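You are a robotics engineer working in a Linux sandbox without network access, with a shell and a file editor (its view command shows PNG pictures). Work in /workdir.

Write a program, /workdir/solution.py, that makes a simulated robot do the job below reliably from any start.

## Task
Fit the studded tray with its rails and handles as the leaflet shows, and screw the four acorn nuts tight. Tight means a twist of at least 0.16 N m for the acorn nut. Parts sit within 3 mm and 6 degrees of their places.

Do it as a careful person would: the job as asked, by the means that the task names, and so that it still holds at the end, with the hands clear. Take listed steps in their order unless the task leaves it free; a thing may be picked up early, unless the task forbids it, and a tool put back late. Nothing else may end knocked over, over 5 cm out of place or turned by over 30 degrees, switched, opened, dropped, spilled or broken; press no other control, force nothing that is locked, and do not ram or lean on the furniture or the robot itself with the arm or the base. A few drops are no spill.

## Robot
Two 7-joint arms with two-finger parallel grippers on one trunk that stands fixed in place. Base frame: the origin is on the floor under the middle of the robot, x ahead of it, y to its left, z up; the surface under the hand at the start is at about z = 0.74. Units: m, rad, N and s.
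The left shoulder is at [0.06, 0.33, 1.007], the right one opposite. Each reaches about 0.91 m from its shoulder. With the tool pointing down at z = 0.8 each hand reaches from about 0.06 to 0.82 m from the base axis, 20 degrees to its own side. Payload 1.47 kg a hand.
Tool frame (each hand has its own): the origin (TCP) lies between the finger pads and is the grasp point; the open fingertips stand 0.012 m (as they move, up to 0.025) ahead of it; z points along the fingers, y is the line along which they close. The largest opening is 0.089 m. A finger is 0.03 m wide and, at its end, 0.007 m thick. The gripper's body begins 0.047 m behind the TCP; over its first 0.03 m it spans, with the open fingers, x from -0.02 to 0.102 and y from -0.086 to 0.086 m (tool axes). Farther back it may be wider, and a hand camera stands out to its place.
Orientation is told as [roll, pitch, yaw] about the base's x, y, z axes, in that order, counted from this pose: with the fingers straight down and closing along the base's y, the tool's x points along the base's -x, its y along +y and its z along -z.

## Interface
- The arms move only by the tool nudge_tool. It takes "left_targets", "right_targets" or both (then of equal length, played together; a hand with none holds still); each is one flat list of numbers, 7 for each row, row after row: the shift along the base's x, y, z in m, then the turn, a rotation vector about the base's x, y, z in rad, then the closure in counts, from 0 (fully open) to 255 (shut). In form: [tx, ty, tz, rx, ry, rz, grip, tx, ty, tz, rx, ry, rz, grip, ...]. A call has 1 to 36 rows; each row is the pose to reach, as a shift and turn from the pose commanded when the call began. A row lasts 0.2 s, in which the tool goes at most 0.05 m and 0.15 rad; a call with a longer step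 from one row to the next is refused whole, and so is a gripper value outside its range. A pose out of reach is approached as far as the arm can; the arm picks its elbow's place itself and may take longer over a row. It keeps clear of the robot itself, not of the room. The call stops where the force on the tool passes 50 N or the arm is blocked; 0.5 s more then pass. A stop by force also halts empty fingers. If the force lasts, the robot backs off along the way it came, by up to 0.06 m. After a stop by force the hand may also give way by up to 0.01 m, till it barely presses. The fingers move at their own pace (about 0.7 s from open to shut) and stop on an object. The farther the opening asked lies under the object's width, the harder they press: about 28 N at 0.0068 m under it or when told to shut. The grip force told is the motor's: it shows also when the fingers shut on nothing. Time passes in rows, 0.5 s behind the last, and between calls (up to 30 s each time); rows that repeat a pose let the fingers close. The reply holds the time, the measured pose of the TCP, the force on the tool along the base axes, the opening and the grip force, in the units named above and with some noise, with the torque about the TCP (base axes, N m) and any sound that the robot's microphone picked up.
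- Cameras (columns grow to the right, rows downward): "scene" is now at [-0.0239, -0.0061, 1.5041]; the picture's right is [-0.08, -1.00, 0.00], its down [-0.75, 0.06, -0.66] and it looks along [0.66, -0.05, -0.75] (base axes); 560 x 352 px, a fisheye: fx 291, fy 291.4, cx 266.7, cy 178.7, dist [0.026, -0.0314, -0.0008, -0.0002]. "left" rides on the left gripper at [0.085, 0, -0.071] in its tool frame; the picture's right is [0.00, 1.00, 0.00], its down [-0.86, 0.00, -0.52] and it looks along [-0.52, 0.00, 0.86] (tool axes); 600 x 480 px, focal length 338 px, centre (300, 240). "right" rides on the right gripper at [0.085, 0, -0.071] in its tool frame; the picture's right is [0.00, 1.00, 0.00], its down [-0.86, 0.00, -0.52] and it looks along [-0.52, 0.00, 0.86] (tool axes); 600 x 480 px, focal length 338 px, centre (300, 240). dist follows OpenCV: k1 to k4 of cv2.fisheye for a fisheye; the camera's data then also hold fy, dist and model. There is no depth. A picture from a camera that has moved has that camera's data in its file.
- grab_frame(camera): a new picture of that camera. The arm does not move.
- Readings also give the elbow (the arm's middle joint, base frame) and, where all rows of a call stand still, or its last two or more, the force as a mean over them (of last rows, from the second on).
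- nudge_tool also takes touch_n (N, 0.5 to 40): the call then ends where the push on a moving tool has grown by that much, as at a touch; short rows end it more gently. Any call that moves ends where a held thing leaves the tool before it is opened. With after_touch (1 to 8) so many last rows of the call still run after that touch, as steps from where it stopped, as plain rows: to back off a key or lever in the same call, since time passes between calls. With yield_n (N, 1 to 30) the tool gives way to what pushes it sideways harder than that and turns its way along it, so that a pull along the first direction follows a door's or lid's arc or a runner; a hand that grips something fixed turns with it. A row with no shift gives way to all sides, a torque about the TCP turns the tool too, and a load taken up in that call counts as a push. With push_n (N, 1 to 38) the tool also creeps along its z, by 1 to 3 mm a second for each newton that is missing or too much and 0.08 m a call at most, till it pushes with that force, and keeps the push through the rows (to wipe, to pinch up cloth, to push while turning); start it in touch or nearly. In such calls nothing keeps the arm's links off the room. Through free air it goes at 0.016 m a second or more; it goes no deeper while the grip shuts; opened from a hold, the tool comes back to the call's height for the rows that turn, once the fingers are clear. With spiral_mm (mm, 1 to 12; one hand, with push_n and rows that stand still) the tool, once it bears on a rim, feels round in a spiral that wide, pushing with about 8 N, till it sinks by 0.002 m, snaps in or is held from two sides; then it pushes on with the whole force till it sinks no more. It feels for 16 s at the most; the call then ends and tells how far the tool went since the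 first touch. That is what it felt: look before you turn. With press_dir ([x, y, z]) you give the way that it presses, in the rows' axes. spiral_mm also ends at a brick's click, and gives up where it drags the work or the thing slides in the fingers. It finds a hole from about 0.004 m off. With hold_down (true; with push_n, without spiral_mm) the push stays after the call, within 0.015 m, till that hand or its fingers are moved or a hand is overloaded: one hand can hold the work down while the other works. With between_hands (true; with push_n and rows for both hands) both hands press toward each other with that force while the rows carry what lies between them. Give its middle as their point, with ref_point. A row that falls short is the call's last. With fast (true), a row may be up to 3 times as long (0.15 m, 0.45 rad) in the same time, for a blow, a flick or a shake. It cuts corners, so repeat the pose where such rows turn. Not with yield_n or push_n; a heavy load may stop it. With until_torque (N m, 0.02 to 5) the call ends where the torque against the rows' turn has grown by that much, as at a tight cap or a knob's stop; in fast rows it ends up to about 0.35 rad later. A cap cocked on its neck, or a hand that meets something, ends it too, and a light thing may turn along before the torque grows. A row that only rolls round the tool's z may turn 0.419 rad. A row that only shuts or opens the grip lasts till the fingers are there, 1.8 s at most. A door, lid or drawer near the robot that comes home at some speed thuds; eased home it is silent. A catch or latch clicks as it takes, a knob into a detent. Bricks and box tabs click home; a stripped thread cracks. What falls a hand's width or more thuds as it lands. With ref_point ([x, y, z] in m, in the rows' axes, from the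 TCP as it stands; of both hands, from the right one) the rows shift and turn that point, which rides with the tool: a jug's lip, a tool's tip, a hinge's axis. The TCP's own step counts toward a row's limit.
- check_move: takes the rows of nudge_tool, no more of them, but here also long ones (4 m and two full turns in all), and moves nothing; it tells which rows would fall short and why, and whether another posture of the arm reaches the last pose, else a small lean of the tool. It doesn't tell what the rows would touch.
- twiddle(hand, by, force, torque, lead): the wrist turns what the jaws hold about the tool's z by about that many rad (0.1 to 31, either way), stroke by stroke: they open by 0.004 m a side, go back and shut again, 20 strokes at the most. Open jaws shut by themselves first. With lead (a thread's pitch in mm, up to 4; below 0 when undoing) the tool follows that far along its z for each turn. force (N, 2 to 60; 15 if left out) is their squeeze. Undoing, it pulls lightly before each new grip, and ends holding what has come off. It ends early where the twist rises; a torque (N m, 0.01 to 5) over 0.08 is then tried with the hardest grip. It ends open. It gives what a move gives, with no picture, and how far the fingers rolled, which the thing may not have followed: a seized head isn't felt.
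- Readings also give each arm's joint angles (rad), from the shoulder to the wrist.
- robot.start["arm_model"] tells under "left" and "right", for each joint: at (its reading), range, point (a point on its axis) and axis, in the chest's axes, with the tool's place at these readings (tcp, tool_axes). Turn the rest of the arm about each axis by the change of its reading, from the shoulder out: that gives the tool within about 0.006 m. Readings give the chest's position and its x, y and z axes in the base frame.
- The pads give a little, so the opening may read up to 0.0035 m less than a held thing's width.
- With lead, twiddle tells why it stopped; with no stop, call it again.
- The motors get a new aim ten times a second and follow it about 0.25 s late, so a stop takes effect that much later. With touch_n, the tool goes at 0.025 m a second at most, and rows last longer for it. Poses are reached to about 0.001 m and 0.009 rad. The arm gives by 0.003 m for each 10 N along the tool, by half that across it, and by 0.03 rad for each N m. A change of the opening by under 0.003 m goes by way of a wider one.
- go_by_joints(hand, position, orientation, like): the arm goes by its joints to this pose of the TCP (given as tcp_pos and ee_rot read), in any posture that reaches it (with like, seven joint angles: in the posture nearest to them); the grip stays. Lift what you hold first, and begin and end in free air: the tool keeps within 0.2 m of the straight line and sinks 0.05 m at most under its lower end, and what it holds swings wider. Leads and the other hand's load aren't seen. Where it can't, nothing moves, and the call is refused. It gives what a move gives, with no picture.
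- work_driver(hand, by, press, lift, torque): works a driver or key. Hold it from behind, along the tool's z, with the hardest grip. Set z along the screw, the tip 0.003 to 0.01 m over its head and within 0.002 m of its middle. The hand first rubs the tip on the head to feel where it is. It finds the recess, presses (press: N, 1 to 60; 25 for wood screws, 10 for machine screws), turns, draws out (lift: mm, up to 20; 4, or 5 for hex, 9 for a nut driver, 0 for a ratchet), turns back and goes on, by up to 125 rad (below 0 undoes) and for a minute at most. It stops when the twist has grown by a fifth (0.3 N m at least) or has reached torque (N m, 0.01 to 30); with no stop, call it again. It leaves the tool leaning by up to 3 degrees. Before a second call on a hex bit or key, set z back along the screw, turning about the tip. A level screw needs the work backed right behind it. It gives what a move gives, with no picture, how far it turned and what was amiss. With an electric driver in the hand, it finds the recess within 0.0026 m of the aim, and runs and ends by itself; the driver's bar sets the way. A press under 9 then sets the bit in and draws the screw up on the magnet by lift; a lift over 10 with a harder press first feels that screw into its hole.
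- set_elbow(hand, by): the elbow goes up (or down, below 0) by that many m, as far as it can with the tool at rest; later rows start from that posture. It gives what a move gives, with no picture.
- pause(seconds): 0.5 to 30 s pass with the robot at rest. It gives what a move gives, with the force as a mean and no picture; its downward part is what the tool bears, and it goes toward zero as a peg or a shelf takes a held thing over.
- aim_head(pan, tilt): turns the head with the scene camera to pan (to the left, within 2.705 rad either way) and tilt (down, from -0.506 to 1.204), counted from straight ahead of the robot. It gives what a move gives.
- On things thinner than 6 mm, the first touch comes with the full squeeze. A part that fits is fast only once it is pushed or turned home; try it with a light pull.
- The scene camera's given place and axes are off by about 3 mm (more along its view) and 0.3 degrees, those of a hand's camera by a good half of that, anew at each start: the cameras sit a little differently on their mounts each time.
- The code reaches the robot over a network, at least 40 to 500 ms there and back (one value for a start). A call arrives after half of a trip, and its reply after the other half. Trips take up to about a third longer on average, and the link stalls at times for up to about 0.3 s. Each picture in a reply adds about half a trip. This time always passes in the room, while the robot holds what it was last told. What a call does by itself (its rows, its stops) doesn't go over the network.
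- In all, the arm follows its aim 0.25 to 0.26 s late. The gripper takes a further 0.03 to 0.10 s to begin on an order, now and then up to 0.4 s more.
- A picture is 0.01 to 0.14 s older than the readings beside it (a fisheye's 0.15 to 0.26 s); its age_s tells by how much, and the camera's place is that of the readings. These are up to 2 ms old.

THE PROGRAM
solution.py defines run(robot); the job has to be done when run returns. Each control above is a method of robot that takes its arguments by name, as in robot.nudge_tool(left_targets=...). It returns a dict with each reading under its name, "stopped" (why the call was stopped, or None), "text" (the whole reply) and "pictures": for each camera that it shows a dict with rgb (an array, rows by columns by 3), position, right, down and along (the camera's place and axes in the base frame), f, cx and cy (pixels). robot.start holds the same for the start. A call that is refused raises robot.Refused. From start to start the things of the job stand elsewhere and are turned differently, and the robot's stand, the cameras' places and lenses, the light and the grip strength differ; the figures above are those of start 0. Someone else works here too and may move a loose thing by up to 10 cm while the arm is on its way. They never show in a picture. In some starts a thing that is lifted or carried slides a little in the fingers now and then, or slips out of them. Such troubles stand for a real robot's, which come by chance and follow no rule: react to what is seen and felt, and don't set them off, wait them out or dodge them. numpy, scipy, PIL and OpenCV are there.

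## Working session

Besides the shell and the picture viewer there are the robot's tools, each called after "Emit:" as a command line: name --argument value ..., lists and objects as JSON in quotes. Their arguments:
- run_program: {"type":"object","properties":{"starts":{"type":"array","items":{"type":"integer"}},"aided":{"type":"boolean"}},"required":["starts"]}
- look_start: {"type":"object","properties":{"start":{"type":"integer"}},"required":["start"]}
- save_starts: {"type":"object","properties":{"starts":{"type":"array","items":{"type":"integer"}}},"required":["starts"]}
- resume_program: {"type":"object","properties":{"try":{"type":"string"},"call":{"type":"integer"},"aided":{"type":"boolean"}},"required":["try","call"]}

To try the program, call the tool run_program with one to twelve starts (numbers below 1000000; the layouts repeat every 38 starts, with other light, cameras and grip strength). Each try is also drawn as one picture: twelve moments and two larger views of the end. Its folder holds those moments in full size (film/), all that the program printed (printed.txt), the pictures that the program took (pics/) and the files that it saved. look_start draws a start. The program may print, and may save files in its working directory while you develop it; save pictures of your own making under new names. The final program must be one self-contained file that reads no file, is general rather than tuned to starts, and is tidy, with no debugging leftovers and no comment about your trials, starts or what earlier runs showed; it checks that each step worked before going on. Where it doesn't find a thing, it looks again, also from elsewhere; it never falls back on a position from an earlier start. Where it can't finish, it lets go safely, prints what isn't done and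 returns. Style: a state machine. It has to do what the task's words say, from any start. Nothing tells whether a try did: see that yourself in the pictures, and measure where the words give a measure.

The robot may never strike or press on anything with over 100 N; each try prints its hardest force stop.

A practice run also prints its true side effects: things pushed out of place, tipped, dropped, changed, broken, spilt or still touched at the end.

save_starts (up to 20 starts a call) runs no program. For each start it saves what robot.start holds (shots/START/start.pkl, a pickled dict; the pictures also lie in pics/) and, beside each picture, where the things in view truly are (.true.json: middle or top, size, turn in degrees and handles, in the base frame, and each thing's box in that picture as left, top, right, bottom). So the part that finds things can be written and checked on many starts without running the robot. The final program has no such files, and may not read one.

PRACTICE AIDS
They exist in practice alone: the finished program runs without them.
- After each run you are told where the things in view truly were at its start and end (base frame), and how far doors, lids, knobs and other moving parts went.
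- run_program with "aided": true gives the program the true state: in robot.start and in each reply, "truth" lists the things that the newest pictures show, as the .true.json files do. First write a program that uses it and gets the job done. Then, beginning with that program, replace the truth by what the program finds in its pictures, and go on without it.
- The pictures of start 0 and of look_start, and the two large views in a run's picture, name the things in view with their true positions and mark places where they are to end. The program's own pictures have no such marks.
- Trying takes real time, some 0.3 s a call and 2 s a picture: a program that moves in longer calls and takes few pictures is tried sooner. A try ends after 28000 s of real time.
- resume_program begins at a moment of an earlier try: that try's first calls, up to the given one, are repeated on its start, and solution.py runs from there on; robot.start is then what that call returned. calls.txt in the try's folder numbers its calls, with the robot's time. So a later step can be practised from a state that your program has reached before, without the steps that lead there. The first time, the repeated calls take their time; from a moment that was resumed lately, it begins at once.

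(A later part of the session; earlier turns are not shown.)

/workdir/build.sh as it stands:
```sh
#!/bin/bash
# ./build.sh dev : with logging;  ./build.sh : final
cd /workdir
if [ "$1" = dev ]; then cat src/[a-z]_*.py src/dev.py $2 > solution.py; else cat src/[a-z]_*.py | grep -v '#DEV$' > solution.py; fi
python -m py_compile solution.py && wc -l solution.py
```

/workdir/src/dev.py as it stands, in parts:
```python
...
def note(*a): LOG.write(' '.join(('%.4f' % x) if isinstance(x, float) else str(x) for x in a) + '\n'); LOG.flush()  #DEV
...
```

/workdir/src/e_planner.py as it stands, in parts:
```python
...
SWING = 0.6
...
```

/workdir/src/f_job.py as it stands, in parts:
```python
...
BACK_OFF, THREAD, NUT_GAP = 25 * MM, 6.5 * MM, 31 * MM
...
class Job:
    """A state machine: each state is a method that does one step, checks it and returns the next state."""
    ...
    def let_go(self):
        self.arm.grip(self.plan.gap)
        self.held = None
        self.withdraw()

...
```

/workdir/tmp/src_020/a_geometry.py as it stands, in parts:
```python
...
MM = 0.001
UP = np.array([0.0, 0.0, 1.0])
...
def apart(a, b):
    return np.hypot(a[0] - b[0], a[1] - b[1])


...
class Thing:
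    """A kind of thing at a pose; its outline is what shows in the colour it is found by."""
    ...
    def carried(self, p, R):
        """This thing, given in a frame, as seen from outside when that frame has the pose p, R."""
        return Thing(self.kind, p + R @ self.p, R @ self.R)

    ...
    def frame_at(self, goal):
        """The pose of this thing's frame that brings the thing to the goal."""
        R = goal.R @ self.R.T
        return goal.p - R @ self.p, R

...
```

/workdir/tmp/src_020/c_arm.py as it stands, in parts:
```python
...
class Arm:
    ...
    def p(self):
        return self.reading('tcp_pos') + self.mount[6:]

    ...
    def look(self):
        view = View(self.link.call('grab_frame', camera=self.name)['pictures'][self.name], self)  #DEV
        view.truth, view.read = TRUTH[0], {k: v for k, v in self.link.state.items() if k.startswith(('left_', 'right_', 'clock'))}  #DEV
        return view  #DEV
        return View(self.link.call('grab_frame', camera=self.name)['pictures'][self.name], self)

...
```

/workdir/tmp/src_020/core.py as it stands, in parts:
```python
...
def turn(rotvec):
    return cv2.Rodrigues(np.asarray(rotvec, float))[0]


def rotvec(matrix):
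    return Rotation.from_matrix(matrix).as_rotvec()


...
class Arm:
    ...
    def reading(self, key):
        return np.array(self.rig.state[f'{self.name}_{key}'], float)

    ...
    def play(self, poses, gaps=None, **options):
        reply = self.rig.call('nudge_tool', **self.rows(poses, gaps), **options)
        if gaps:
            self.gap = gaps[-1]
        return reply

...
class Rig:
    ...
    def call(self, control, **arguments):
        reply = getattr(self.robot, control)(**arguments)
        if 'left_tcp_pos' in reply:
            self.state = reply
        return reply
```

```bash
cd /workdir && cat src/dev.py && cat tmp/h.py && cat lg.sh && cat tmp/layouts.txt && ls tmp runs | head -150
```

```text
import pickle, time  #DEV
np.set_printoptions(precision=4, suppress=True, linewidth=200)  #DEV
LOG = open('log.txt', 'w')  #DEV
def note(*a): LOG.write(' '.join(('%.4f' % x) if isinstance(x, float) else str(x) for x in a) + '\n'); LOG.flush()  #DEV
COUNT = [0]; TRUTH = [[]]; KEPT = [0]  #DEV
NAMES = {'baluster': 'brass baluster', 'nut': 'acorn nut', 'rail': 'side rail', 'handle': 'arched handle', 'tray': 'studded tray'}  #DEV
def trace(link, control, arguments, reply):  #DEV
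    COUNT[0] += 1  #DEV
    if 'truth' in reply: TRUTH[0] = reply['truth']  #DEV
    extra = {a: b for a, b in reply.items() if not a.startswith(('left_', 'right_', 'chest', 'head', 'stops so far', 'stopped in', 'left joints', 'right joints')) and a not in ('text', 'clock', 'truth', 'pictures', 'stopped')}  #DEV
    if control == 'grab_frame': return  #DEV
    h = 'left' if 'left_targets' in arguments or arguments.get('hand') == 'left' else 'right'  #DEV
    if control == 'set_elbow': extra = {}  #DEV
    if extra or reply['stopped'] and not ('touch_n' in arguments or 'until_torque' in arguments):  #DEV
        note('   #%d' % COUNT[0], control[:5], reply['clock'], h[0], reply[h + '_tcp_pos'], 'F', reply[h + '_contact_force'], 'T', reply[h + '_wrist_torque'], 'w', reply[h + '_gripper_width'], (reply['stopped'] or '').replace('the force on the tool changed by as much as was asked', 'touch')[:70], ('EXTRA ' + str(extra)[:200]) if extra else '', reply[h + '_joint angles'] if extra else '')  #DEV
def pack(view, **more):  #DEV
    pic = dict(view.picture); pic['rgb'] = cv2.imencode('.jpg', pic['rgb'], [cv2.IMWRITE_JPEG_QUALITY, 98, cv2.IMWRITE_JPEG_SAMPLING_FACTOR, cv2.IMWRITE_JPEG_SAMPLING_FACTOR_444])[1]  #DEV
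    return dict(pic=pic, hand=view.arm.name, truth=view.truth, mount=view.arm.mount.copy(), read=view.read, **more)  #DEV
def keep(tag, views, **more):  #DEV
    KEPT[0] += 1; note('  kept %03d_%s' % (KEPT[0], tag), 'call', COUNT[0])  #DEV
    pickle.dump([pack(v, tag=tag, **more) for v in views], open('%03d_%s.pkl' % (KEPT[0], tag), 'wb'))  #DEV
def true_one(thing):  #DEV
    c = thing.p + thing.R[:, 2] * 0.021 * (thing.kind in ('handle', 'tray'))  #DEV
    T = [t for t in TRUTH[0] if t['name'] == NAMES[thing.kind]]  #DEV
    return c, min(T, key=lambda t: np.linalg.norm(c - t['centre']), default=None)  #DEV
def error(thing):  #DEV
    c, t = true_one(thing)  #DEV
    return 'err %.1f %.1f %.1f tilt %d' % (*((c - t['centre']) / MM), t['tilt']) if t else ''  #DEV
def log_held(job, view):  #DEV
    arm = job.arm; thing = job.held.carried(arm.p, arm.R); m = Match([view], thing, 0.015)  #DEV
    across = unit(np.cross(arm.R[:, 1], m.ray)); fit = m.fit(thing, [across, arm.R[:, 1]], [], (2, 1, 0.5, 0.25)); c, t = true_one(thing)  #DEV
    note('  held %.2f %.2f' % (thing.cover, fit.cover), 'fit', (fit.p - thing.p) @ arm.R / MM, 'true', ((t['centre'] - c) @ arm.R / MM, t['tilt']) if t else '', arm.width, arm.reading('contact_force'), arm.reading('joint angles'))  #DEV
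def dump(job):  #DEV
    flat = lambda t: t and (t.kind, t.p, t.R, t.cover)  #DEV
    STATES.append(dict(call=COUNT[0], board=flat(job.board), tray=flat(job.tray), loose=[flat(t) for t in job.loose], filled=set(job.filled), slack=set(job.slack), unchecked=set(job.unchecked), stale=job.stale, clock=job.link.state['clock'], arms=[(a.name, a.mount.copy()) for a in job.arms]))  #DEV
    pickle.dump((STATES, cv2.imencode('.png', np.uint8(np.clip((job.clutter - TABLE) * 500 + 0.5, 0, 255)))[1]), open('states.pkl', 'wb'))  #DEV
STATES = []  #DEV
def log_confirm(job, views, seat, part):  #DEV
    empty = [Match(views, t, 0.015).rate(t).cover for t in job.seated([k for k, x in enumerate(SEATS) if x.kind == part.kind and k not in job.filled])]  #DEV
    note('  confirm', part.kind, seat, '%.2f' % part.cover, error(part), 'empty', np.round(empty, 2))  #DEV
    keep('confirm', views, part=(part.kind, part.p, part.R))  #DEV
import sys,time; sys.path.insert(0,'/workdir')
from tools import *
import glob
src=''.join(open(f).read() for f in sorted(glob.glob('/workdir/src/[a-z]_*.py')))
exec(compile(src,'all','exec'))
np.set_printoptions(precision=4,suppress=True,linewidth=160)
KIND={'brass baluster':'baluster','acorn nut':'nut','side rail':'rail','arched handle':'handle','studded tray':'tray','green work board':'board','tumbler':'tumbler'}
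class FakeArm:
    def __init__(s,name): s.name=name; s.mount=np.zeros(9)
    def at(s,read):
        s.p=np.array(read[s.name+'_tcp_pos']); s.R=Rotation.from_euler('xyz',read[s.name+'_ee_rot']).as_matrix()@TOOL_DOWN; s.width=read[s.name+'_gripper_width']; return s
def views_of(path):
    D=dataset(path); A={n:FakeArm(n) for n in('left','right')}
    for d in D: d['view']=View(d['pic'],A[d['hand']].at(d['read']) if d['hand']!='scene' else None)
    return D,A
def overlay(view,things,sc=1,ev=False):
    im=view.picture['rgb'].copy()
    if ev: im=np.dstack([np.uint8(127+127*view.layers[ev if isinstance(ev,str) else 'brass']*view.seen)]*3)
    im=cv2.resize(im,None,fx=sc,fy=sc,interpolation=cv2.INTER_CUBIC)
    for t in things:
        m=fill(np.zeros(im.shape[:2],np.uint8),[(view.project(p)+0.5)*sc-0.5 for p in t.outline()],1)
        cs,_=cv2.findContours(m,cv2.RETR_LIST,cv2.CHAIN_APPROX_NONE)
        cv2.drawContours(im,cs,-1,{'nut':(255,0,0),'baluster':(0,255,255)}.get(t.kind,(255,0,255)),1)
    return im
def zoomed(view,things,P,half=45,sc=4,ev=False):
    im=overlay(view,things,sc,ev); u,v=np.int32(view.project(np.array(P))*sc); h=half*sc
    im=cv2.copyMakeBorder(im,2*h,2*h,2*h,2*h,0)
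    return im[max(v+h,0):v+3*h,max(u+h,0):u+3*h][::-1,::-1]

def setup(path):
    D,A=views_of(path)
    b=find_slab([D[0]['view']],Grid(np.array([0.6,0]),np.array([0.45,0.7]),5*MM),'board',FELT)
    S=[d['view'] for d in D if d['tag']=='survey']; C=[d['view'] for d in D if d['tag']=='tray']
    tr=find_slab(S,Grid(b.p,np.array([0.24,0.4]),4*MM),'tray',TRAY_FLOOR)
    si=[(v,sight_tray(v,tr)[1]) for v in C]; tr=fit_rings(si,tr,list(A.values()))
    for d in D[1:]: d['view'].place(d['view'].arm.mount)
    b=Match(S,b,0.02,12).fit(b,LEVEL,[UP],(4,2,1,0.5))
    return D,A,S,b,tr
def centre(t): return t.p+t.R[:,2]*0.021 if t.kind=='handle' else t.p
def report(F,T):
    T=[t for t in T if KIND.get(t['name']) in('baluster','nut','rail','handle')]; used=set()
    for f in F:
        k=min(range(len(T)),key=lambda k:apart(T[k]['centre'],centre(f))); t=T[k]; e=(centre(f)-t['centre'])*1000
        if np.hypot(*e[:2])<12:
            used.add(k); bad=KIND[t['name']]!=f.kind or abs(np.degrees(f.tilt)-t['tilt'])>6
            if bad or f.cover<0.4 or np.abs(e).max()>3: print('   %-9s cover %.2f score %5.0f err %5.1f %5.1f %5.1f tilt %3.0f/%3.0f %s'%(f.kind,f.cover,f.score,*e,np.degrees(f.tilt),t['tilt'],'WRONG '+t['name'] if bad else ''))
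        else: print('   %-9s cover %.2f score %5.0f EXTRA'%(f.kind,f.cover,f.score),f.p)
    for k,t in enumerate(T):
        if k not in used: print('   MISSED',t['name'],t['centre'],t['tilt'])
SURV=[('014',n) for n in (8,10,17,22,23,14,6,12)]+[('015',36),('015',30)]
SETS=[('011',1),('011',8),('011',22),('011',31),('013',39),('013',60),('013',36),('013',17)]
def quick(st):
    r,m,b,tr=pk('/workdir/tmp/cache.pkl')[st]; D=dataset(f'/workdir/runs/{r}_start{st}/data.pkl'); A={n:FakeArm(n) for n in m}
    for n in m: A[n].mount=m[n]
    for d in D[1:]: d['view']=View(d['pic'],A[d['hand']].at(d['read']))
    return D,[d['view'] for d in D if d['tag']=='survey'],Thing('board',*b),Thing('tray',*tr)
def topdown(m): return np.ascontiguousarray(np.swapaxes(m,0,1)[::-1,::-1])
class FakeLink:
    def __init__(s): s.state=load(0)
def true_thing(t):
    k=KIND[t['name']]; yaw=np.radians(t['yaw']); tilt=np.radians(t['tilt']); c=np.array(t['centre'])
    if k in SMALL: return Thing(k,c,turn(UP*(yaw+np.pi/2))@turn([0,tilt if t['tilt']>10 else 0,0]))
    if k=='handle':
        R=turn(UP*yaw)@turn([tilt if t['tilt']>30 else 0,0,0]); return Thing(k,c-R[:,2]*0.021,R)
    if k=='tray': return Thing(k,[c[0],c[1],TRAY_FLOOR],turn(UP*yaw))
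    if k=='board': return Thing(k,[c[0],c[1],FELT],turn(UP*(yaw+np.pi/2)))
    return Thing(k,c,turn(UP*yaw))
def true_world(i):
    T=truth(i); th=[true_thing(t) for t in T if KIND.get(t['name']) not in(None,'tumbler')]
    b=[t for t in th if t.kind=='board'] or [Thing('board',np.mean([t.p for t in th if t.kind=='rail'],0)*[1,1,0]+[-0.14,0,FELT])]; b=b[0]
    tr=[t for t in th if t.kind=='tray'][0]; parts=[t for t in th if t.kind not in('board','tray')]
    H=np.full(SPACE.size[::-1],TABLE,np.float32); P=SPACE.points(); x,y=P[...,0]-b.p[0],P[...,1]-b.p[1]
    for dx in (0.06,0.141):
        for dy in (-0.362,-0.443,-0.524): H[np.hypot(x-dx,y-dy)<0.0255]=0.8
    H[np.hypot((x-0.21)/1.1,y-0.495)<0.17]=0.802
    w=(x>0.22)&(y>-0.2)&(y<0.27); H[w]=np.clip(TABLE+3*(x-0.23),TABLE,1.05)[w]
    return b,tr,parts,H
def state_at(run,clock):
    S,H=pk(f'/workdir/runs/{run}/states.pkl'); s=[x for x in S if x['clock']<=clock][-1]
    H=np.float32(cv2.imdecode(H,0))/500+np.float32(TABLE); T=lambda t:Thing(*t[:3])
    arms=[Arm(FakeLink(),n) for n,_ in s['arms']]
    return s,T(s['board']),T(s['tray']),[T(t) for t in s['loose']],H,arms
def saved_views(run,name):
    D=dataset(glob.glob(f'/workdir/runs/{run}/{name}*.pkl')[0]); V=[]
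    for d in D:
        a=FakeArm(d['hand']).at(d['read']); a.mount=d['mount']; a.p=a.p+a.mount[6:]; V.append(View(d['pic'],a))
    return D,V
#!/bin/bash
# lg.sh RUN FROM_CLOCK TO_CLOCK [grep -v pattern]
awk -v a=$2 -v b=$3 '/^==/{t=$3} t>=a && t<=b' /workdir/runs/$1/log.txt | grep -v -e kept -e '== choose' -e "${4:-zzzz}" | sed -e 's/; the commanded.*//' -e 's/stopped in row/row/' -e 's/ ([a-z]* hand)//' -e 's/  */ /g' -e 's/0000 / /g' -e 's/array//' -e 's/\([0-9]\.[0-9][0-9][0-9][0-9]\)[0-9]*/\1/g' | cut -c1-200
-- 0 [0.4183, 0.1982, 1.0836] [0.4333, -0.1632, 1.0674] [0.0, 0.0001, 1.0069] [-0.077, 0.846]
   studded  (0.585 -0.020 0.784|-90,0) [0.274, 0.178, 0.064]
   green wo (0.615 -0.020 0.750|-90,0) [0.6, 0.36, 0.02]
   side rai (0.733 -0.020 0.764|-90,0) (0.777 -0.020 0.764|-90,0) [0.258, 0.018, 0.008]
   arched h (0.493 0.290 0.772|68,5) (0.585 -0.210 0.777|0,0) [0.162, 0.018, 0.05]
   brass ba (0.415 0.029 0.754|59,0) (0.740 0.190 0.766|104,0) (0.759 0.154 0.766|-145,0) (0.420 0.280 0.754|98,0) [0.018, 0.018, 0.028]
   acorn nu (0.448 -0.138 0.767|87,0) (0.752 -0.213 0.767|-120,0) (0.484 -0.291 0.767|-94,0) (0.598 -0.277 0.767|-61,0) [0.025, 0.025, 0.03]
   other [('tumbler', [0.675, -0.382, 0.769])]
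-- 1 [0.5382, 0.3554, 1.0014] [0.4476, -0.118, 1.0582] [0.0001, -0.0, 1.0069] [0.309, 1.201]
   studded  (0.509 0.102 0.784|89,0) [0.274, 0.178, 0.064]
   green wo (0.565 0.080 0.750|-90,0) [0.6, 0.36, 0.02]
   side rai (0.683 0.080 0.764|-90,0) (0.727 0.080 0.764|-90,0) [0.258, 0.018, 0.008]
   arched h (0.470 0.435 0.771|49,6) (0.673 -0.131 0.777|179,0) [0.162, 0.018, 0.05]
   brass ba (0.362 0.261 0.749|-91,90) (0.539 0.264 0.766|-96,0) (0.365 0.333 0.754|152,0) (0.580 0.279 0.766|-134,0) [0.018, 0.018, 0.028]
   acorn nu (0.659 -0.254 0.752|-148,134) (0.566 -0.254 0.752|-172,134) (0.516 -0.260 0.755|169,0) (0.569 -0.076 0.767|28,0) [0.025, 0.025, 0.03]
   other [('tumbler', [0.625, -0.282, 0.769]), ('unfinished tray', [0.775, 0.575, 0.761])]
-- 2 [0.4088, 0.2171, 1.0795] [0.4318, -0.1664, 1.0017] [0.0001, 0.0, 1.0071] [0.133, 0.822]
   studded  (0.535 0.030 0.784|-90,0) [0.274, 0.178, 0.064]
   green wo (0.565 0.030 0.750|-90,0) [0.6, 0.36, 0.02]
   side rai (0.683 0.030 0.764|-90,0) (0.727 0.030 0.764|-90,0) [0.258, 0.018, 0.008]
   arched h (0.380 0.119 0.772|110,5) (0.535 -0.160 0.777|0,0) [0.162, 0.018, 0.05]
   brass ba (0.360 0.306 0.749|-93,90) (0.359 0.223 0.754|100,0) (0.577 0.239 0.766|105,0) (0.442 0.266 0.766|-131,0) [0.018, 0.018, 0.028]
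   acorn nu (0.399 0.009 0.767|-63,0) (0.371 -0.191 0.755|179,0) (0.414 -0.215 0.767|-60,0) (0.476 -0.305 0.755|-135,0) [0.025, 0.025, 0.03]
   other [('tumbler', [0.625, -0.332, 0.769]), ('tumbler', [0.625, -0.413, 0.769])]
-- 3 [0.3758, 0.2705, 1.0773] [0.4908, -0.099, 1.0027] [0.0001, 0.0, 1.007] [0.182, 1.004]
   studded  (0.517 0.105 0.784|-87,0) [0.274, 0.178, 0.064]
   green wo (0.615 0.080 0.750|-90,0) [0.6, 0.36, 0.02]
   side rai (0.733 0.080 0.764|-90,0) (0.777 0.080 0.764|-90,0) [0.258, 0.018, 0.008]
   arched h (0.585 0.270 0.777|0,0) (0.622 -0.115 0.777|6,0) [0.162, 0.018, 0.05]
   brass ba (0.412 0.333 0.754|-114,0) (0.646 0.137 0.766|81,0) (0.464 0.356 0.766|58,0) (0.555 0.393 0.754|101,0) [0.018, 0.018, 0.028]
   acorn nu (0.640 -0.071 0.767|93,0) (0.407 -0.100 0.752|113,90) (0.651 -0.216 0.767|-54,0) (0.745 -0.190 0.767|-115,0) [0.025, 0.025, 0.03]
   other [('tumbler', [0.675, -0.282, 0.769]), ('tumbler', [0.675, -0.363, 0.769])]
-- 4 [0.382, 0.2611, 1.0846] [0.4761, -0.1175, 1.0051] [0.0001, 0.0001, 1.0069] [0.604, 0.838]
   studded  (0.585 0.127 0.784|-92,0) [0.274, 0.178, 0.064]
   green wo (0.615 0.126 0.750|-92,0) [0.6, 0.36, 0.02]
   side rai (0.733 0.123 0.764|-92,0) (0.777 0.122 0.764|-92,0) [0.258, 0.018, 0.008]
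   arched h (0.595 0.345 0.777|-3,0) (0.613 -0.035 0.777|-2,0) [0.162, 0.018, 0.05]
   brass ba (0.527 0.453 0.749|178,90) (0.459 0.360 0.766|7,0) (0.592 0.289 0.766|-74,0) (0.778 0.336 0.766|-16,0) [0.018, 0.018, 0.028]
   acorn nu (0.430 -0.083 0.767|111,0) (0.728 -0.175 0.767|32,0) (0.412 -0.147 0.755|-111,0) (0.747 -0.063 0.767|-15,0) [0.025, 0.025, 0.03]
   other [('tumbler', [0.675, -0.232, 0.769]), ('tumbler', [0.675, -0.313, 0.769])]
-- 5 [0.448, 0.1155, 1.0214] [0.3938, -0.243, 1.0446] [0.0, -0.0, 1.0068] [0.272, 1.068]
   studded  (0.535 -0.070 0.784|-90,0) [0.274, 0.178, 0.064]
   green wo (0.565 -0.070 0.750|-90,0) [0.6, 0.36, 0.02]
   side rai (0.683 -0.070 0.764|-90,0) (0.727 -0.070 0.764|-90,0) [0.258, 0.018, 0.008]
   arched h (0.535 0.120 0.777|0,0) (0.566 -0.302 0.777|25,0) [0.162, 0.018, 0.05]
   brass ba (0.426 0.135 0.766|-107,0) (0.466 0.215 0.766|95,0) (0.411 0.271 0.754|65,0) (0.588 0.170 0.766|75,0) [0.018, 0.018, 0.028]
   acorn nu (0.685 -0.292 0.767|-15,0) (0.472 -0.411 0.755|-133,0) (0.388 -0.203 0.767|131,0) (0.732 -0.271 0.767|176,0) [0.025, 0.025, 0.03]
   other [('tumbler', [0.625, -0.432, 0.769])]
-- 6 [0.4306, 0.1699, 0.998] [0.427, -0.1789, 1.0813] [0.0001, 0.0, 1.0071] [0.213, 0.853]
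   studded  (0.554 0.041 0.784|-15,0) [0.274, 0.178, 0.064]
   green wo (0.619 0.047 0.750|-90,0) [0.6, 0.36, 0.02]
   side rai (0.737 0.047 0.764|-90,0) (0.781 0.047 0.764|-90,0) [0.258, 0.018, 0.008]
   arched h (0.589 0.237 0.777|0,0) (0.586 -0.192 0.776|-80,0) [0.162, 0.018, 0.05]
   brass ba (0.544 0.329 0.766|70,0) (0.418 0.320 0.754|146,0) (0.543 0.285 0.766|-1,0) (0.578 0.195 0.766|116,0) [0.018, 0.018, 0.028]
   acorn nu (0.516 -0.252 0.767|82,0) (0.741 -0.292 0.752|-78,135) (0.443 -0.217 0.767|24,0) (0.714 -0.142 0.767|-157,0) [0.025, 0.025, 0.03]
   other [('tumbler', [0.675, -0.332, 0.769])]
-- 7 [0.3891, 0.046, 1.0805] [0.3971, -0.2379, 1.0387] [-0.0001, 0.0, 1.0069] [-0.225, 1.047]
   studded  (0.413 -0.107 0.784|90,0) [0.274, 0.178, 0.064]
< truncated lines 192-284 >
...0.025, 0.025, 0.03]
   other []
-- 19 [0.4002, 0.2325, 1.0605] [0.4397, -0.1446, 1.0086] [-0.0001, 0.0, 1.0069] [0.251, 1.07]
   studded  (0.635 0.080 0.784|-90,0) [0.274, 0.178, 0.064]
   green wo (0.665 0.080 0.750|-90,0) [0.6, 0.36, 0.02]
   side rai (0.783 0.080 0.764|-90,0) (0.827 0.080 0.764|-90,0) [0.258, 0.018, 0.008]
   arched h (0.701 0.261 0.777|-164,0) (0.635 -0.110 0.777|0,0) [0.162, 0.018, 0.05]
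   brass ba (0.519 0.003 0.766|-88,0) (0.567 0.349 0.766|33,0) (0.723 0.327 0.766|37,0) (0.472 0.238 0.754|-134,0) [0.018, 0.018, 0.028]
   acorn nu (0.514 -0.212 0.767|87,0) (0.822 -0.158 0.767|117,0) (0.619 -0.250 0.755|176,0) (0.693 -0.155 0.767|-48,0) [0.025, 0.025, 0.03]
   other [('tumbler', [0.725, -0.282, 0.769]), ('tumbler', [0.725, -0.363, 0.769])]
-- 20 [0.3992, 0.2344, 1.0712] [0.4327, -0.1639, 1.013] [0.0001, -0.0, 1.007] [0.091, 0.857]
   studded  (0.637 0.025 0.784|-89,0) [0.274, 0.178, 0.064]
   green wo (0.667 0.025 0.750|-89,0) [0.6, 0.36, 0.02]
   side rai (0.785 0.028 0.764|-89,0) (0.829 0.029 0.764|-89,0) [0.258, 0.018, 0.008]
   arched h (0.561 0.384 0.765|-153,0) (0.641 -0.165 0.777|1,0) [0.162, 0.018, 0.05]
   brass ba (0.484 0.286 0.766|-169,0) (0.503 0.250 0.766|78,0) (0.475 0.178 0.754|-6,0) (0.679 0.195 0.766|-89,0) [0.018, 0.018, 0.028]
   acorn nu (0.657 -0.227 0.767|120,0) (0.596 -0.294 0.755|142,0) (0.519 -0.147 0.767|159,0) (0.471 -0.103 0.755|25,0) [0.025, 0.025, 0.03]
   other [('tumbler', [0.725, -0.332, 0.769])]
-- 21 [0.4013, 0.231, 1.103] [0.4502, -0.1076, 1.0488] [0.0001, 0.0001, 1.007] [0.435, 0.717]
   studded  (0.535 0.080 0.784|-90,0) [0.274, 0.178, 0.064]
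   green wo (0.565 0.080 0.750|-90,0) [0.6, 0.36, 0.02]
   side rai (0.683 0.080 0.764|-90,0) (0.727 0.080 0.764|-90,0) [0.258, 0.018, 0.008]
   arched h (0.435 0.403 0.765|7,0) (0.580 -0.155 0.777|90,0) [0.162, 0.018, 0.05]
   brass ba (0.371 0.123 0.754|-59,0) (0.655 0.287 0.766|-8,0) (0.647 0.032 0.766|103,0) (0.729 0.251 0.766|-38,0) [0.018, 0.018, 0.028]
   acorn nu (0.718 -0.093 0.767|153,0) (0.363 -0.158 0.755|6,0) (0.500 -0.235 0.755|-10,0) (0.445 -0.186 0.767|-123,0) [0.025, 0.025, 0.03]
   other [('tumbler', [0.625, -0.282, 0.769]), ('tumbler', [0.625, -0.363, 0.769])]
-- 22 [0.4573, 0.072, 1.0116] [0.3962, -0.2392, 1.0417] [-0.0, 0.0, 1.0071] [-0.422, 1.082]
   studded  (0.635 -0.070 0.784|-90,0) [0.274, 0.178, 0.064]
   green wo (0.665 -0.070 0.750|-90,0) [0.6, 0.36, 0.02]
   side rai (0.783 -0.070 0.764|-90,0) (0.827 -0.070 0.764|-90,0) [0.258, 0.018, 0.008]
   arched h (0.539 0.147 0.776|-177,1) (0.597 -0.335 0.772|71,5) [0.162, 0.018, 0.05]
   brass ba (0.459 0.048 0.749|-91,90) (0.824 0.138 0.766|9,0) (0.460 0.093 0.749|-90,90) (0.603 0.257 0.754|9,0) [0.018, 0.018, 0.028]
   acorn nu (0.460 -0.217 0.752|90,90) (0.501 -0.057 0.767|104,0) (0.493 -0.321 0.767|-85,0) (0.533 -0.394 0.755|100,0) [0.025, 0.025, 0.03]
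   other []
-- 23 [0.444, 0.1299, 1.0583] [0.3945, -0.2425, 1.1032] [0.0, -0.0001, 1.007] [-0.115, 0.955]
   studded  (0.435 -0.070 0.784|-90,0) [0.274, 0.178, 0.064]
   green wo (0.465 -0.070 0.750|-90,0) [0.6, 0.36, 0.02]
   side rai (0.583 -0.070 0.764|-90,0) (0.627 -0.070 0.764|-90,0) [0.258, 0.018, 0.008]
   arched h (0.377 0.142 0.777|10,0) (0.365 -0.276 0.777|144,0) [0.162, 0.018, 0.05]
   brass ba (0.486 0.177 0.766|141,0) (0.265 0.242 0.754|-10,0) (0.367 0.254 0.754|87,0) (0.263 0.055 0.749|88,90) [0.018, 0.018, 0.028]
   acorn nu (0.567 -0.279 0.767|53,0) (0.306 -0.176 0.767|-60,0) (0.296 -0.065 0.767|-114,0) (0.367 -0.404 0.752|155,134) [0.025, 0.025, 0.03]
   other [('tumbler', [0.525, -0.432, 0.769]), ('tumbler', [0.606, -0.432, 0.769])]
-- 24 [0.38, 0.264, 1.1032] [0.3757, -0.1108, 1.0932] [-0.0, -0.0001, 1.0069] [0.297, 1.009]
   studded  (0.472 0.126 0.784|-90,0) [0.274, 0.178, 0.064]
   green wo (0.502 0.126 0.750|-90,0) [0.6, 0.36, 0.02]
   side rai (0.620 0.125 0.764|-90,0) (0.664 0.125 0.764|-90,0) [0.258, 0.018, 0.008]
   arched h (0.525 0.294 0.777|178,0) (0.481 -0.232 0.772|-94,5) [0.162, 0.018, 0.05]
   brass ba (0.329 0.192 0.766|-76,0) (0.436 0.455 0.754|65,0) (0.344 0.310 0.766|46,0) (0.326 0.457 0.749|0,90) [0.018, 0.018, 0.028]
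   acorn nu (0.342 -0.149 0.767|-170,0) (0.384 -0.065 0.767|-1,0) (0.390 -0.209 0.755|48,0) (0.609 -0.111 0.767|-114,0) [0.025, 0.025, 0.03]
   other [('tumbler', [0.575, -0.232, 0.769]), ('tumbler', [0.575, -0.313, 0.769])]
-- 25 [0.383, 0.0809, 1.0641] [0.4013, -0.2301, 1.0607] [0.0001, -0.0001, 1.007] [-0.08, 1.059]
   studded  (0.483 -0.073 0.784|-92,0) [0.274, 0.178, 0.064]
   green wo (0.513 -0.074 0.750|-92,0) [0.6, 0.36, 0.02]
   side rai (0.630 -0.078 0.764|-92,0) (0.674 -0.079 0.764|-92,0) [0.258, 0.018, 0.008]
   arched h (0.377 0.124 0.772|161,5) (0.345 -0.401 0.772|-100,5) [0.162, 0.018, 0.05]
   brass ba (0.434 0.280 0.754|-33,0) (0.364 0.219 0.766|64,0) (0.679 0.133 0.766|106,0) (0.366 0.061 0.766|98,0) [0.018, 0.018, 0.028]
   acorn nu (0.627 -0.347 0.767|32,0) (0.332 -0.182 0.767|-1,0) (0.678 -0.290 0.767|-171,0) (0.591 -0.270 0.767|74,0) [0.025, 0.025, 0.03]
   other [('tumbler', [0.575, -0.432, 0.769]), ('tumbler', [0.656, -0.432, 0.769])]
-- 26 [0.4776, 0.2145, 1.0019] [0.4235, -0.1866, 1.0492] [-0.0, -0.0, 1.0069] [0.278, 1.012]
   studded  (0.373 0.034 0.784|73,0) [0.274, 0.178, 0.064]
   green wo (0.465 0.030 0.750|-90,0) [0.6, 0.36, 0.02]
   side rai (0.583 0.030 0.764|-90,0) (0.627 0.030 0.764|-90,0) [0.258, 0.018, 0.008]
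   arched h (0.435 0.220 0.777|0,0) (0.435 -0.160 0.777|0,0) [0.162, 0.018, 0.05]
   brass ba (0.316 0.325 0.766|4,0) (0.399 0.316 0.766|38,0) (0.548 0.142 0.766|57,0) (0.633 0.238 0.766|12,0) [0.018, 0.018, 0.028]
   acorn nu (0.554 -0.252 0.767|109,0) (0.385 -0.283 0.755|-45,0) (0.444 -0.253 0.767|-123,0) (0.577 -0.161 0.767|108,0) [0.025, 0.025, 0.03]
   other [('tumbler', [0.525, -0.332, 0.769]), ('tumbler', [0.606, -0.332, 0.769])]
-- 27 [0.3899, 0.5146, 1.0774] [0.3891, 0.043, 1.0888] [-0.0003, -0.0, 1.0071] [0.14, 1.016]
   studded  (0.485 0.130 0.784|-90,0) [0.274, 0.178, 0.064]
   green wo (0.515 0.130 0.750|-90,0) [0.6, 0.36, 0.02]
   side rai (0.633 0.130 0.764|-90,0) (0.677 0.130 0.764|-90,0) [0.258, 0.018, 0.008]
   arched h (0.564 0.367 0.777|9,0) (0.638 -0.139 0.777|24,0) [0.162, 0.018, 0.05]
   brass ba (0.334 0.441 0.754|-137,0) (0.368 0.322 0.766|-136,0) (0.384 0.478 0.754|161,0) (0.594 0.291 0.766|21,0) [0.018, 0.018, 0.028]
   acorn nu (0.311 0.161 0.755|91,0) (0.410 -0.214 0.755|-99,0) (0.348 -0.194 0.755|78,0) (0.371 -0.039 0.767|-163,0) [0.025, 0.025, 0.03]
   other []
-- 28 [0.4184, 0.1975, 1.0355] [0.4077, -0.2194, 1.0799] [-0.0001, -0.0001, 1.007] [0.204, 1.011]
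   studded  (0.485 -0.020 0.784|-90,0) [0.274, 0.178, 0.064]
   green wo (0.515 -0.020 0.750|-90,0) [0.6, 0.36, 0.02]
   side rai (0.633 -0.020 0.764|-90,0) (0.677 -0.020 0.764|-90,0) [0.258, 0.018, 0.008]
   arched h (0.485 0.170 0.777|0,0) (0.485 -0.210 0.777|0,0) [0.162, 0.018, 0.05]
   brass ba (0.309 0.195 0.749|89,90) (0.633 0.229 0.766|51,0) (0.420 0.258 0.766|-156,0) (0.374 0.160 0.766|180,0) [0.018, 0.018, 0.028]
   acorn nu (0.656 -0.183 0.767|-105,0) (0.492 -0.351 0.755|119,0) (0.327 -0.331 0.755|-53,0) (0.449 -0.278 0.767|167,0) [0.025, 0.025, 0.03]
   other [('tumbler', [0.575, -0.382, 0.769]), ('tumbler', [0.575, -0.463, 0.769])]
-- 29 [0.438, 0.1497, 1.0088] [0.4669, -0.2371, 1.0138] [0.0, -0.0001, 1.007] [-0.084, 1.04]
   studded  (0.495 -0.005 0.784|92,0) [0.274, 0.178, 0.064]
   green wo (0.515 -0.020 0.750|-90,0) [0.6, 0.36, 0.02]
   side rai (0.633 -0.020 0.764|-90,0) (0.677 -0.020 0.764|-90,0) [0.258, 0.018, 0.008]
   arched h (0.485 0.170 0.777|0,0) (0.485 -0.210 0.777|0,0) [0.162, 0.018, 0.05]
   brass ba (0.325 0.291 0.749|-121,90) (0.320 0.085 0.754|97,0) (0.421 0.302 0.754|-169,0) (0.455 0.208 0.766|119,0) [0.018, 0.018, 0.028]
   acorn nu (0.347 -0.141 0.767|69,0) (0.601 -0.297 0.767|86,0) (0.393 -0.333 0.755|-10,0) (0.484 -0.332 0.755|101,0) [0.025, 0.025, 0.03]
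   other [('tumbler', [0.575, -0.382, 0.769]), ('tumbler', [0.656, -0.382, 0.769])]
-- 30 [0.4749, 0.2442, 1.0115] [0.4251, -0.1833, 1.0129] [0.0001, -0.0, 1.007] [-0.152, 0.948]
   studded  (0.535 0.080 0.784|-90,0) [0.274, 0.178, 0.064]
   green wo (0.565 0.080 0.750|-90,0) [0.6, 0.36, 0.02]
   side rai (0.683 0.080 0.764|-90,0) (0.727 0.080 0.764|-90,0) [0.258, 0.018, 0.008]
   arched h (0.401 0.086 0.777|-90,0) (0.450 -0.125 0.777|-8,0) [0.162, 0.018, 0.05]
   brass ba (0.365 0.306 0.749|-90,90) (0.661 0.323 0.766|-7,0) (0.432 0.263 0.766|-166,0) (0.357 0.343 0.754|39,0) [0.018, 0.018, 0.028]
   acorn nu (0.401 -0.196 0.767|-25,0) (0.518 -0.272 0.752|8,134) (0.670 -0.084 0.767|24,0) (0.715 -0.198 0.767|50,0) [0.025, 0.025, 0.03]
   other [('tumbler', [0.625, -0.282, 0.769]), ('tumbler', [0.625, -0.363, 0.769])]
-- 31 [0.4082, 0.2188, 1.0719] [0.4246, -0.1841, 1.0142] [-0.0002, -0.0001, 1.007] [0.258, 1.052]
   studded  (0.435 0.030 0.784|-90,0) [0.274, 0.178, 0.064]
   green wo (0.465 0.030 0.750|-90,0) [0.6, 0.36, 0.02]
   side rai (0.583 0.030 0.764|-90,0) (0.627 0.030 0.764|-90,0) [0.258, 0.018, 0.008]
   arched h (0.343 0.271 0.777|-114,0) (0.435 -0.160 0.777|0,0) [0.162, 0.018, 0.05]
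   brass ba (0.318 0.152 0.766|-52,0) (0.511 0.232 0.766|6,0) (0.292 0.089 0.766|-54,0) (0.321 0.384 0.754|123,0) [0.018, 0.018, 0.028]
   acorn nu (0.590 -0.188 0.767|-6,0) (0.597 -0.296 0.755|-174,52) (0.523 -0.258 0.767|59,0) (0.312 -0.213 0.767|95,0) [0.025, 0.025, 0.03]
   other [('tumbler', [0.525, -0.332, 0.769]), ('tumbler', [0.606, -0.333, 0.769])]
-- 32 [0.4648, 0.3235, 1.0516] [0.4616, -0.0337, 1.004] [0.0, 0.0, 1.0071] [-0.201, 1.084]
   studded  (0.435 0.080 0.784|-90,0) [0.274, 0.178, 0.064]
   green wo (0.465 0.080 0.750|-90,0) [0.6, 0.36, 0.02]
   side rai (0.583 0.080 0.764|-90,0) (0.627 0.080 0.764|-90,0) [0.258, 0.018, 0.008]
   arched h (0.435 0.270 0.777|0,0) (0.418 -0.148 0.777|33,0) [0.162, 0.018, 0.05]
   brass ba (0.320 0.185 0.766|-94,0) (0.666 0.261 0.749|-90,90) (0.259 0.382 0.754|-87,0) (0.340 0.304 0.766|-11,0) [0.018, 0.018, 0.028]
   acorn nu (0.317 0.041 0.767|-65,0) (0.497 -0.233 0.755|-6,0) (0.300 -0.028 0.767|29,0) (0.374 -0.242 0.755|-106,0) [0.025, 0.025, 0.03]
   other [('tumbler', [0.525, -0.282, 0.769]), ('tumbler', [0.606, -0.282, 0.769])]
-- 33 [0.3681, 0.2807, 1.104] [0.3815, -0.0886, 1.0809] [0.0, 0.0001, 1.0069] [0.394, 0.984]
   studded  (0.588 0.148 0.784|92,0) [0.274, 0.178, 0.064]
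   green wo  
   side rai (0.733 0.130 0.764|-90,0) (0.777 0.130 0.764|-90,0) [0.258, 0.018, 0.008]
   arched h (0.585 0.320 0.777|0,0) (0.585 -0.060 0.777|0,0) [0.162, 0.018, 0.05]
   brass ba (0.441 0.332 0.766|-3,0) (0.569 0.452 0.754|71,0) (0.768 0.323 0.766|-114,0) (0.517 0.440 0.754|-156,0) [0.018, 0.018, 0.028]
   acorn nu (0.469 -0.035 0.767|71,0) (0.567 -0.096 0.767|13,0) (0.410 0.017 0.755|90,0) (0.776 -0.089 0.767|52,0) [0.025, 0.025, 0.03]
   other []
-- 34 [0.386, 0.2553, 1.0638] [0.388, -0.054, 1.0761] [-0.0001, 0.0002, 1.007] [0.016, 0.93]
   studded  (0.435 0.097 0.784|-90,0) [0.274, 0.178, 0.064]
   green wo (0.465 0.097 0.750|-90,0) [0.6, 0.36, 0.02]
   side rai (0.583 0.097 0.764|-90,0) (0.627 0.097 0.764|-90,0) [0.258, 0.018, 0.008]
   arched h (0.496 0.297 0.777|7,0) (0.337 -0.265 0.765|-9,0) [0.162, 0.018, 0.05]
   brass ba (0.352 0.297 0.766|12,0) (0.386 0.262 0.766|-103,0) (0.287 0.389 0.766|48,0) (0.318 0.205 0.766|-41,0) [0.018, 0.018, 0.028]
   acorn nu (0.597 -0.167 0.767|-1,0) (0.288 -0.010 0.767|-40,0) (0.433 -0.187 0.767|52,0) (0.491 -0.200 0.767|-93,0) [0.025, 0.025, 0.03]
   other [('tumbler', [0.525, -0.282, 0.769]), ('tumbler', [0.606, -0.282, 0.769])]
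-- 35 [0.4198, 0.1944, 1.0168] [0.3751, -0.1122, 1.0994] [0.0001, 0.0001, 1.0071] [-0.148, 0.97]
   studded  (0.435 0.080 0.784|-90,0) [0.274, 0.178, 0.064]
   green wo (0.465 0.080 0.750|-90,0) [0.6, 0.36, 0.02]
   side rai (0.583 0.080 0.764|-90,0) (0.627 0.080 0.764|-90,0) [0.258, 0.018, 0.008]
   arched h (0.351 0.397 0.772|-166,5) (0.507 -0.108 0.777|-173,0) [0.162, 0.018, 0.05]
   brass ba (0.313 0.226 0.766|-56,0) (0.256 0.212 0.754|-100,0) (0.598 0.295 0.766|-171,0) (0.391 0.279 0.766|-107,0) [0.018, 0.018, 0.028]
   acorn nu (0.347 -0.261 0.755|3,0) (0.304 -0.238 0.755|-14,0) (0.407 -0.189 0.767|19,0) (0.457 -0.271 0.755|44,0) [0.025, 0.025, 0.03]
   other [('tumbler', [0.525, -0.282, 0.769]), ('tumbler', [0.606, -0.282, 0.769])]
-- 36 [0.4396, 0.1447, 1.0318] [0.458, -0.259, 1.0074] [-0.0, 0.0, 1.0071] [-0.03, 0.815]
   studded  (0.585 -0.020 0.784|-90,0) [0.274, 0.178, 0.064]
   green wo (0.615 -0.020 0.750|-90,0) [0.6, 0.36, 0.02]
   side rai (0.733 -0.020 0.764|-90,0) (0.777 -0.020 0.764|-90,0) [0.258, 0.018, 0.008]
   arched h (0.609 0.163 0.777|176,0) (0.641 -0.235 0.777|26,0) [0.162, 0.018, 0.05]
   brass ba (0.775 0.195 0.766|-86,0) (0.450 0.301 0.754|87,0) (0.473 0.149 0.766|143,0) (0.481 0.210 0.766|145,0) [0.018, 0.018, 0.028]
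   acorn nu (0.408 -0.287 0.752|71,90) (0.443 -0.174 0.767|-155,0) (0.438 -0.040 0.767|118,0) (0.641 -0.380 0.752|95,135) [0.025, 0.025, 0.03]
   other [('tumbler', [0.675, -0.382, 0.769]), ('tumbler', [0.675, -0.463, 0.769])]
-- 37 [0.4236, 0.1865, 1.0564] [0.4393, -0.1456, 1.0273] [0.0001, -0.0, 1.007] [0.382, 1.03]
   studded  (0.459 0.021 0.784|0,0) [0.274, 0.178, 0.064]
   green wo (0.510 0.069 0.750|-88,0) [0.6, 0.36, 0.02]
   side rai (0.628 0.073 0.764|-88,0) (0.672 0.074 0.764|-88,0) [0.258, 0.018, 0.008]
   arched h (0.517 0.162 0.777|172,0) (0.486 -0.122 0.777|2,0) [0.162, 0.018, 0.05]
   brass ba (0.462 0.283 0.766|151,0) (0.331 0.158 0.766|-24,0) (0.309 0.375 0.754|159,0) (0.505 0.268 0.766|158,0) [0.018, 0.018, 0.028]
   acorn nu (0.519 -0.290 0.755|72,0) (0.385 -0.248 0.755|77,0) (0.466 -0.211 0.767|-121,0) (0.642 -0.179 0.767|-27,0) [0.025, 0.025, 0.03]
   other [('tumbler', [0.575, -0.332, 0.769]), ('tumbler', [0.656, -0.332, 0.769])]
runs:
003_start0
004_start0
005_start0
006_start0
007_start0
008_start0
009_start0
010_start0
011_start1
011_start22
011_start31
011_start8
012_start0
013_start17
013_start36
013_start39
013_start60
014_start10
014_start12
014_start14
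014_start17
014_start22
014_start23
014_start30
014_start36
014_start6
014_start8
015_start30
015_start36
016_start22
017_start0
017_start13
017_start30
018_start0
018_start2
018_start4
018_start5
019_start2
019_start5
020_start0
020_start1
020_start13
020_start22
020_start30
020_start8
021_start44
021_start46
021_start47
021_start48
021_start50
021_start52
021_start53
021_start57
021_start58
021_start64
021_start70
021_start74

tmp:
a.png
a.txt
b.png
b.txt
c1.py
c2.py
c3.py
c4.py
c5.py
cache.pkl
cache.py
e1.py
g1.py
h.py
lay.py
layouts.txt
log.txt
m0.png
m1.png
o.png
o0
o1
src_017
src_020
sub.py
t1.py
t10.py
t11.py
t2.py
t3.py
t4.py
t5.py
t6.py
t7.py
t8.py
t9.py
u1.py
u2.py
u3.py
u4.py
u5.py
u6.py
u7.py
u8.py
v.png
v1.py
world10.pkl
world12.pkl
world14.pkl
world17.pkl
world22.pkl
world23.pkl
world30.pkl
world36.pkl
world6.pkl
world8.pkl
x1.py
x2.py
x3.py
x_common.py
xl.py
```

```bash
cd /workdir && cat > tmp/x4.py <<'EOF'

def nut_truth(job, goal):
    job.arm.look()
    T = [t for t in TRUTH[0] if t['name'] == 'acorn nut' and apart(t['centre'], goal.thing.p) < 0.01]
    return (T[0]['yaw'], T[0]['centre'][2]) if T else (np.nan, np.nan)

NUTS = [0]
def screw(self):
    arm, grip, goal = self.arm, self.plan.grip, self.plan.goal
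    middle = grip.held.frame_at(goal.thing)[1]
    place = np.append(grip.held.carried(arm.p, arm.R).p[:2], goal.thing.p[2])
    def arc(p, R, end, rows):
        turns = [turn((end - rotvec(R @ middle.T)[2]) * k / rows * UP) for k in range(1, rows + 1)]
        return [(p + (R - T @ R) @ grip.held.p, T @ R) for T in turns]
    def at(a, dz=0): return grip.held.frame_at(Thing('nut', place + dz * UP, turn(a * UP) @ goal.thing.R))
    def log(tag):
        T, F, G, w, a = arm.reading('wrist_torque'), arm.reading('contact_force'), arm.reading('grip_force'), arm.width, rotvec(arm.R @ middle.T)[2]
        y, z = nut_truth(self, goal)
        note('  X %-8s hand %6.1f nut %7.1f z %.4f T %.3f w %.4f G %.1f' % (tag, np.degrees(a), y, z, T[2], w, G), F)
        return y, z, T[2]
    def back(a=SWING):
        s = (arm.p, arm.R); arm.play([s] + arc(*s, a, 3), [NUT_GAP] * 4, fast=True)
    def stroke(end=-SWING, gap=grip.width - 0.011, rows=9, dz=0, first=False, **o):
        if not first: back()
        start = (arm.p, arm.R) if first else at(SWING, dz)
        return arm.play([start] * 2 + arc(*start, end, rows), [arm.gap] + [gap] * (rows + 1), **o)
    NUTS[0] += 1
    for k in range(50):
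        stroke(first=k == 0)
        if k >= 24:
            y, z, T = log('run%d' % k)
            if z < 0.82235 or T > 0.06: break
    if NUTS[0] in (1, 3):
        high = 0
        for k in range(4):
            back(); start = at(SWING); arm.play([start] * 2, [arm.gap, grip.width - 0.011]); log('shut')
            for a in np.linspace(SWING, -SWING, 11)[1:]:
                arm.play([at(a)]); y, z, T = log('step'); high += T > 0.12
            if high > 3: break
    else:
        for k in range(4):
            stroke(); y, z, T = log('full')
            if T > 0.1: break
    def full():
        for k in range(3): stroke(); log('full')
    def shut():
        for k in range(3): stroke(gap=0); log('gap0')
    def fast():
        for k in range(2): stroke(gap=0, rows=3, fast=True); log('fast')
    def twid():
        for k in range(2):
            back(0.2); arm.play([at(0.2)] * 2); log('pre')
            r = self.link.call('twiddle', hand=arm.name, by=0.4, force=60, torque=0.3); note('   ', r['text'][-420:].replace('\n', ' | ')); log('twiddle')
    def deep():
        for dz in (-0.003, 0.003): stroke(gap=0, dz=dz); log('dz%+d' % (dz / MM))
    for f in {1: (full, shut, fast, deep, twid), 2: (shut, full, twid), 3: (twid, full, shut), 4: (full, fast, deep, shut)}[NUTS[0]]:
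        f()
    back(0); log('open')
    self.slack.remove(goal.seat); self.unchecked.add(goal.seat); self.let_go()
    return self.choose
Job.screw = screw
EOF
./build.sh dev tmp/x4.py; grep -n -i twiddle runs/00[5-9]_start0/calls.txt | head -5; grep -h -i "twiddle" tmp/x*.py | head
```

```text
1573 solution.py
runs/008_start0/calls.txt:200:200 278.4 s twiddle
runs/008_start0/calls.txt:202:202 280.6 s twiddle
runs/008_start0/calls.txt:204:204 282.8 s twiddle
runs/008_start0/calls.txt:206:206 285.1 s twiddle
runs/009_start0/calls.txt:193:193 321.0 s twiddle
            r = self.link.call('twiddle', hand=arm.name, by=0.4, force=60, torque=0.3); note('   ', r['text'][-420:].replace('\n', ' | ')); log('twiddle')
```

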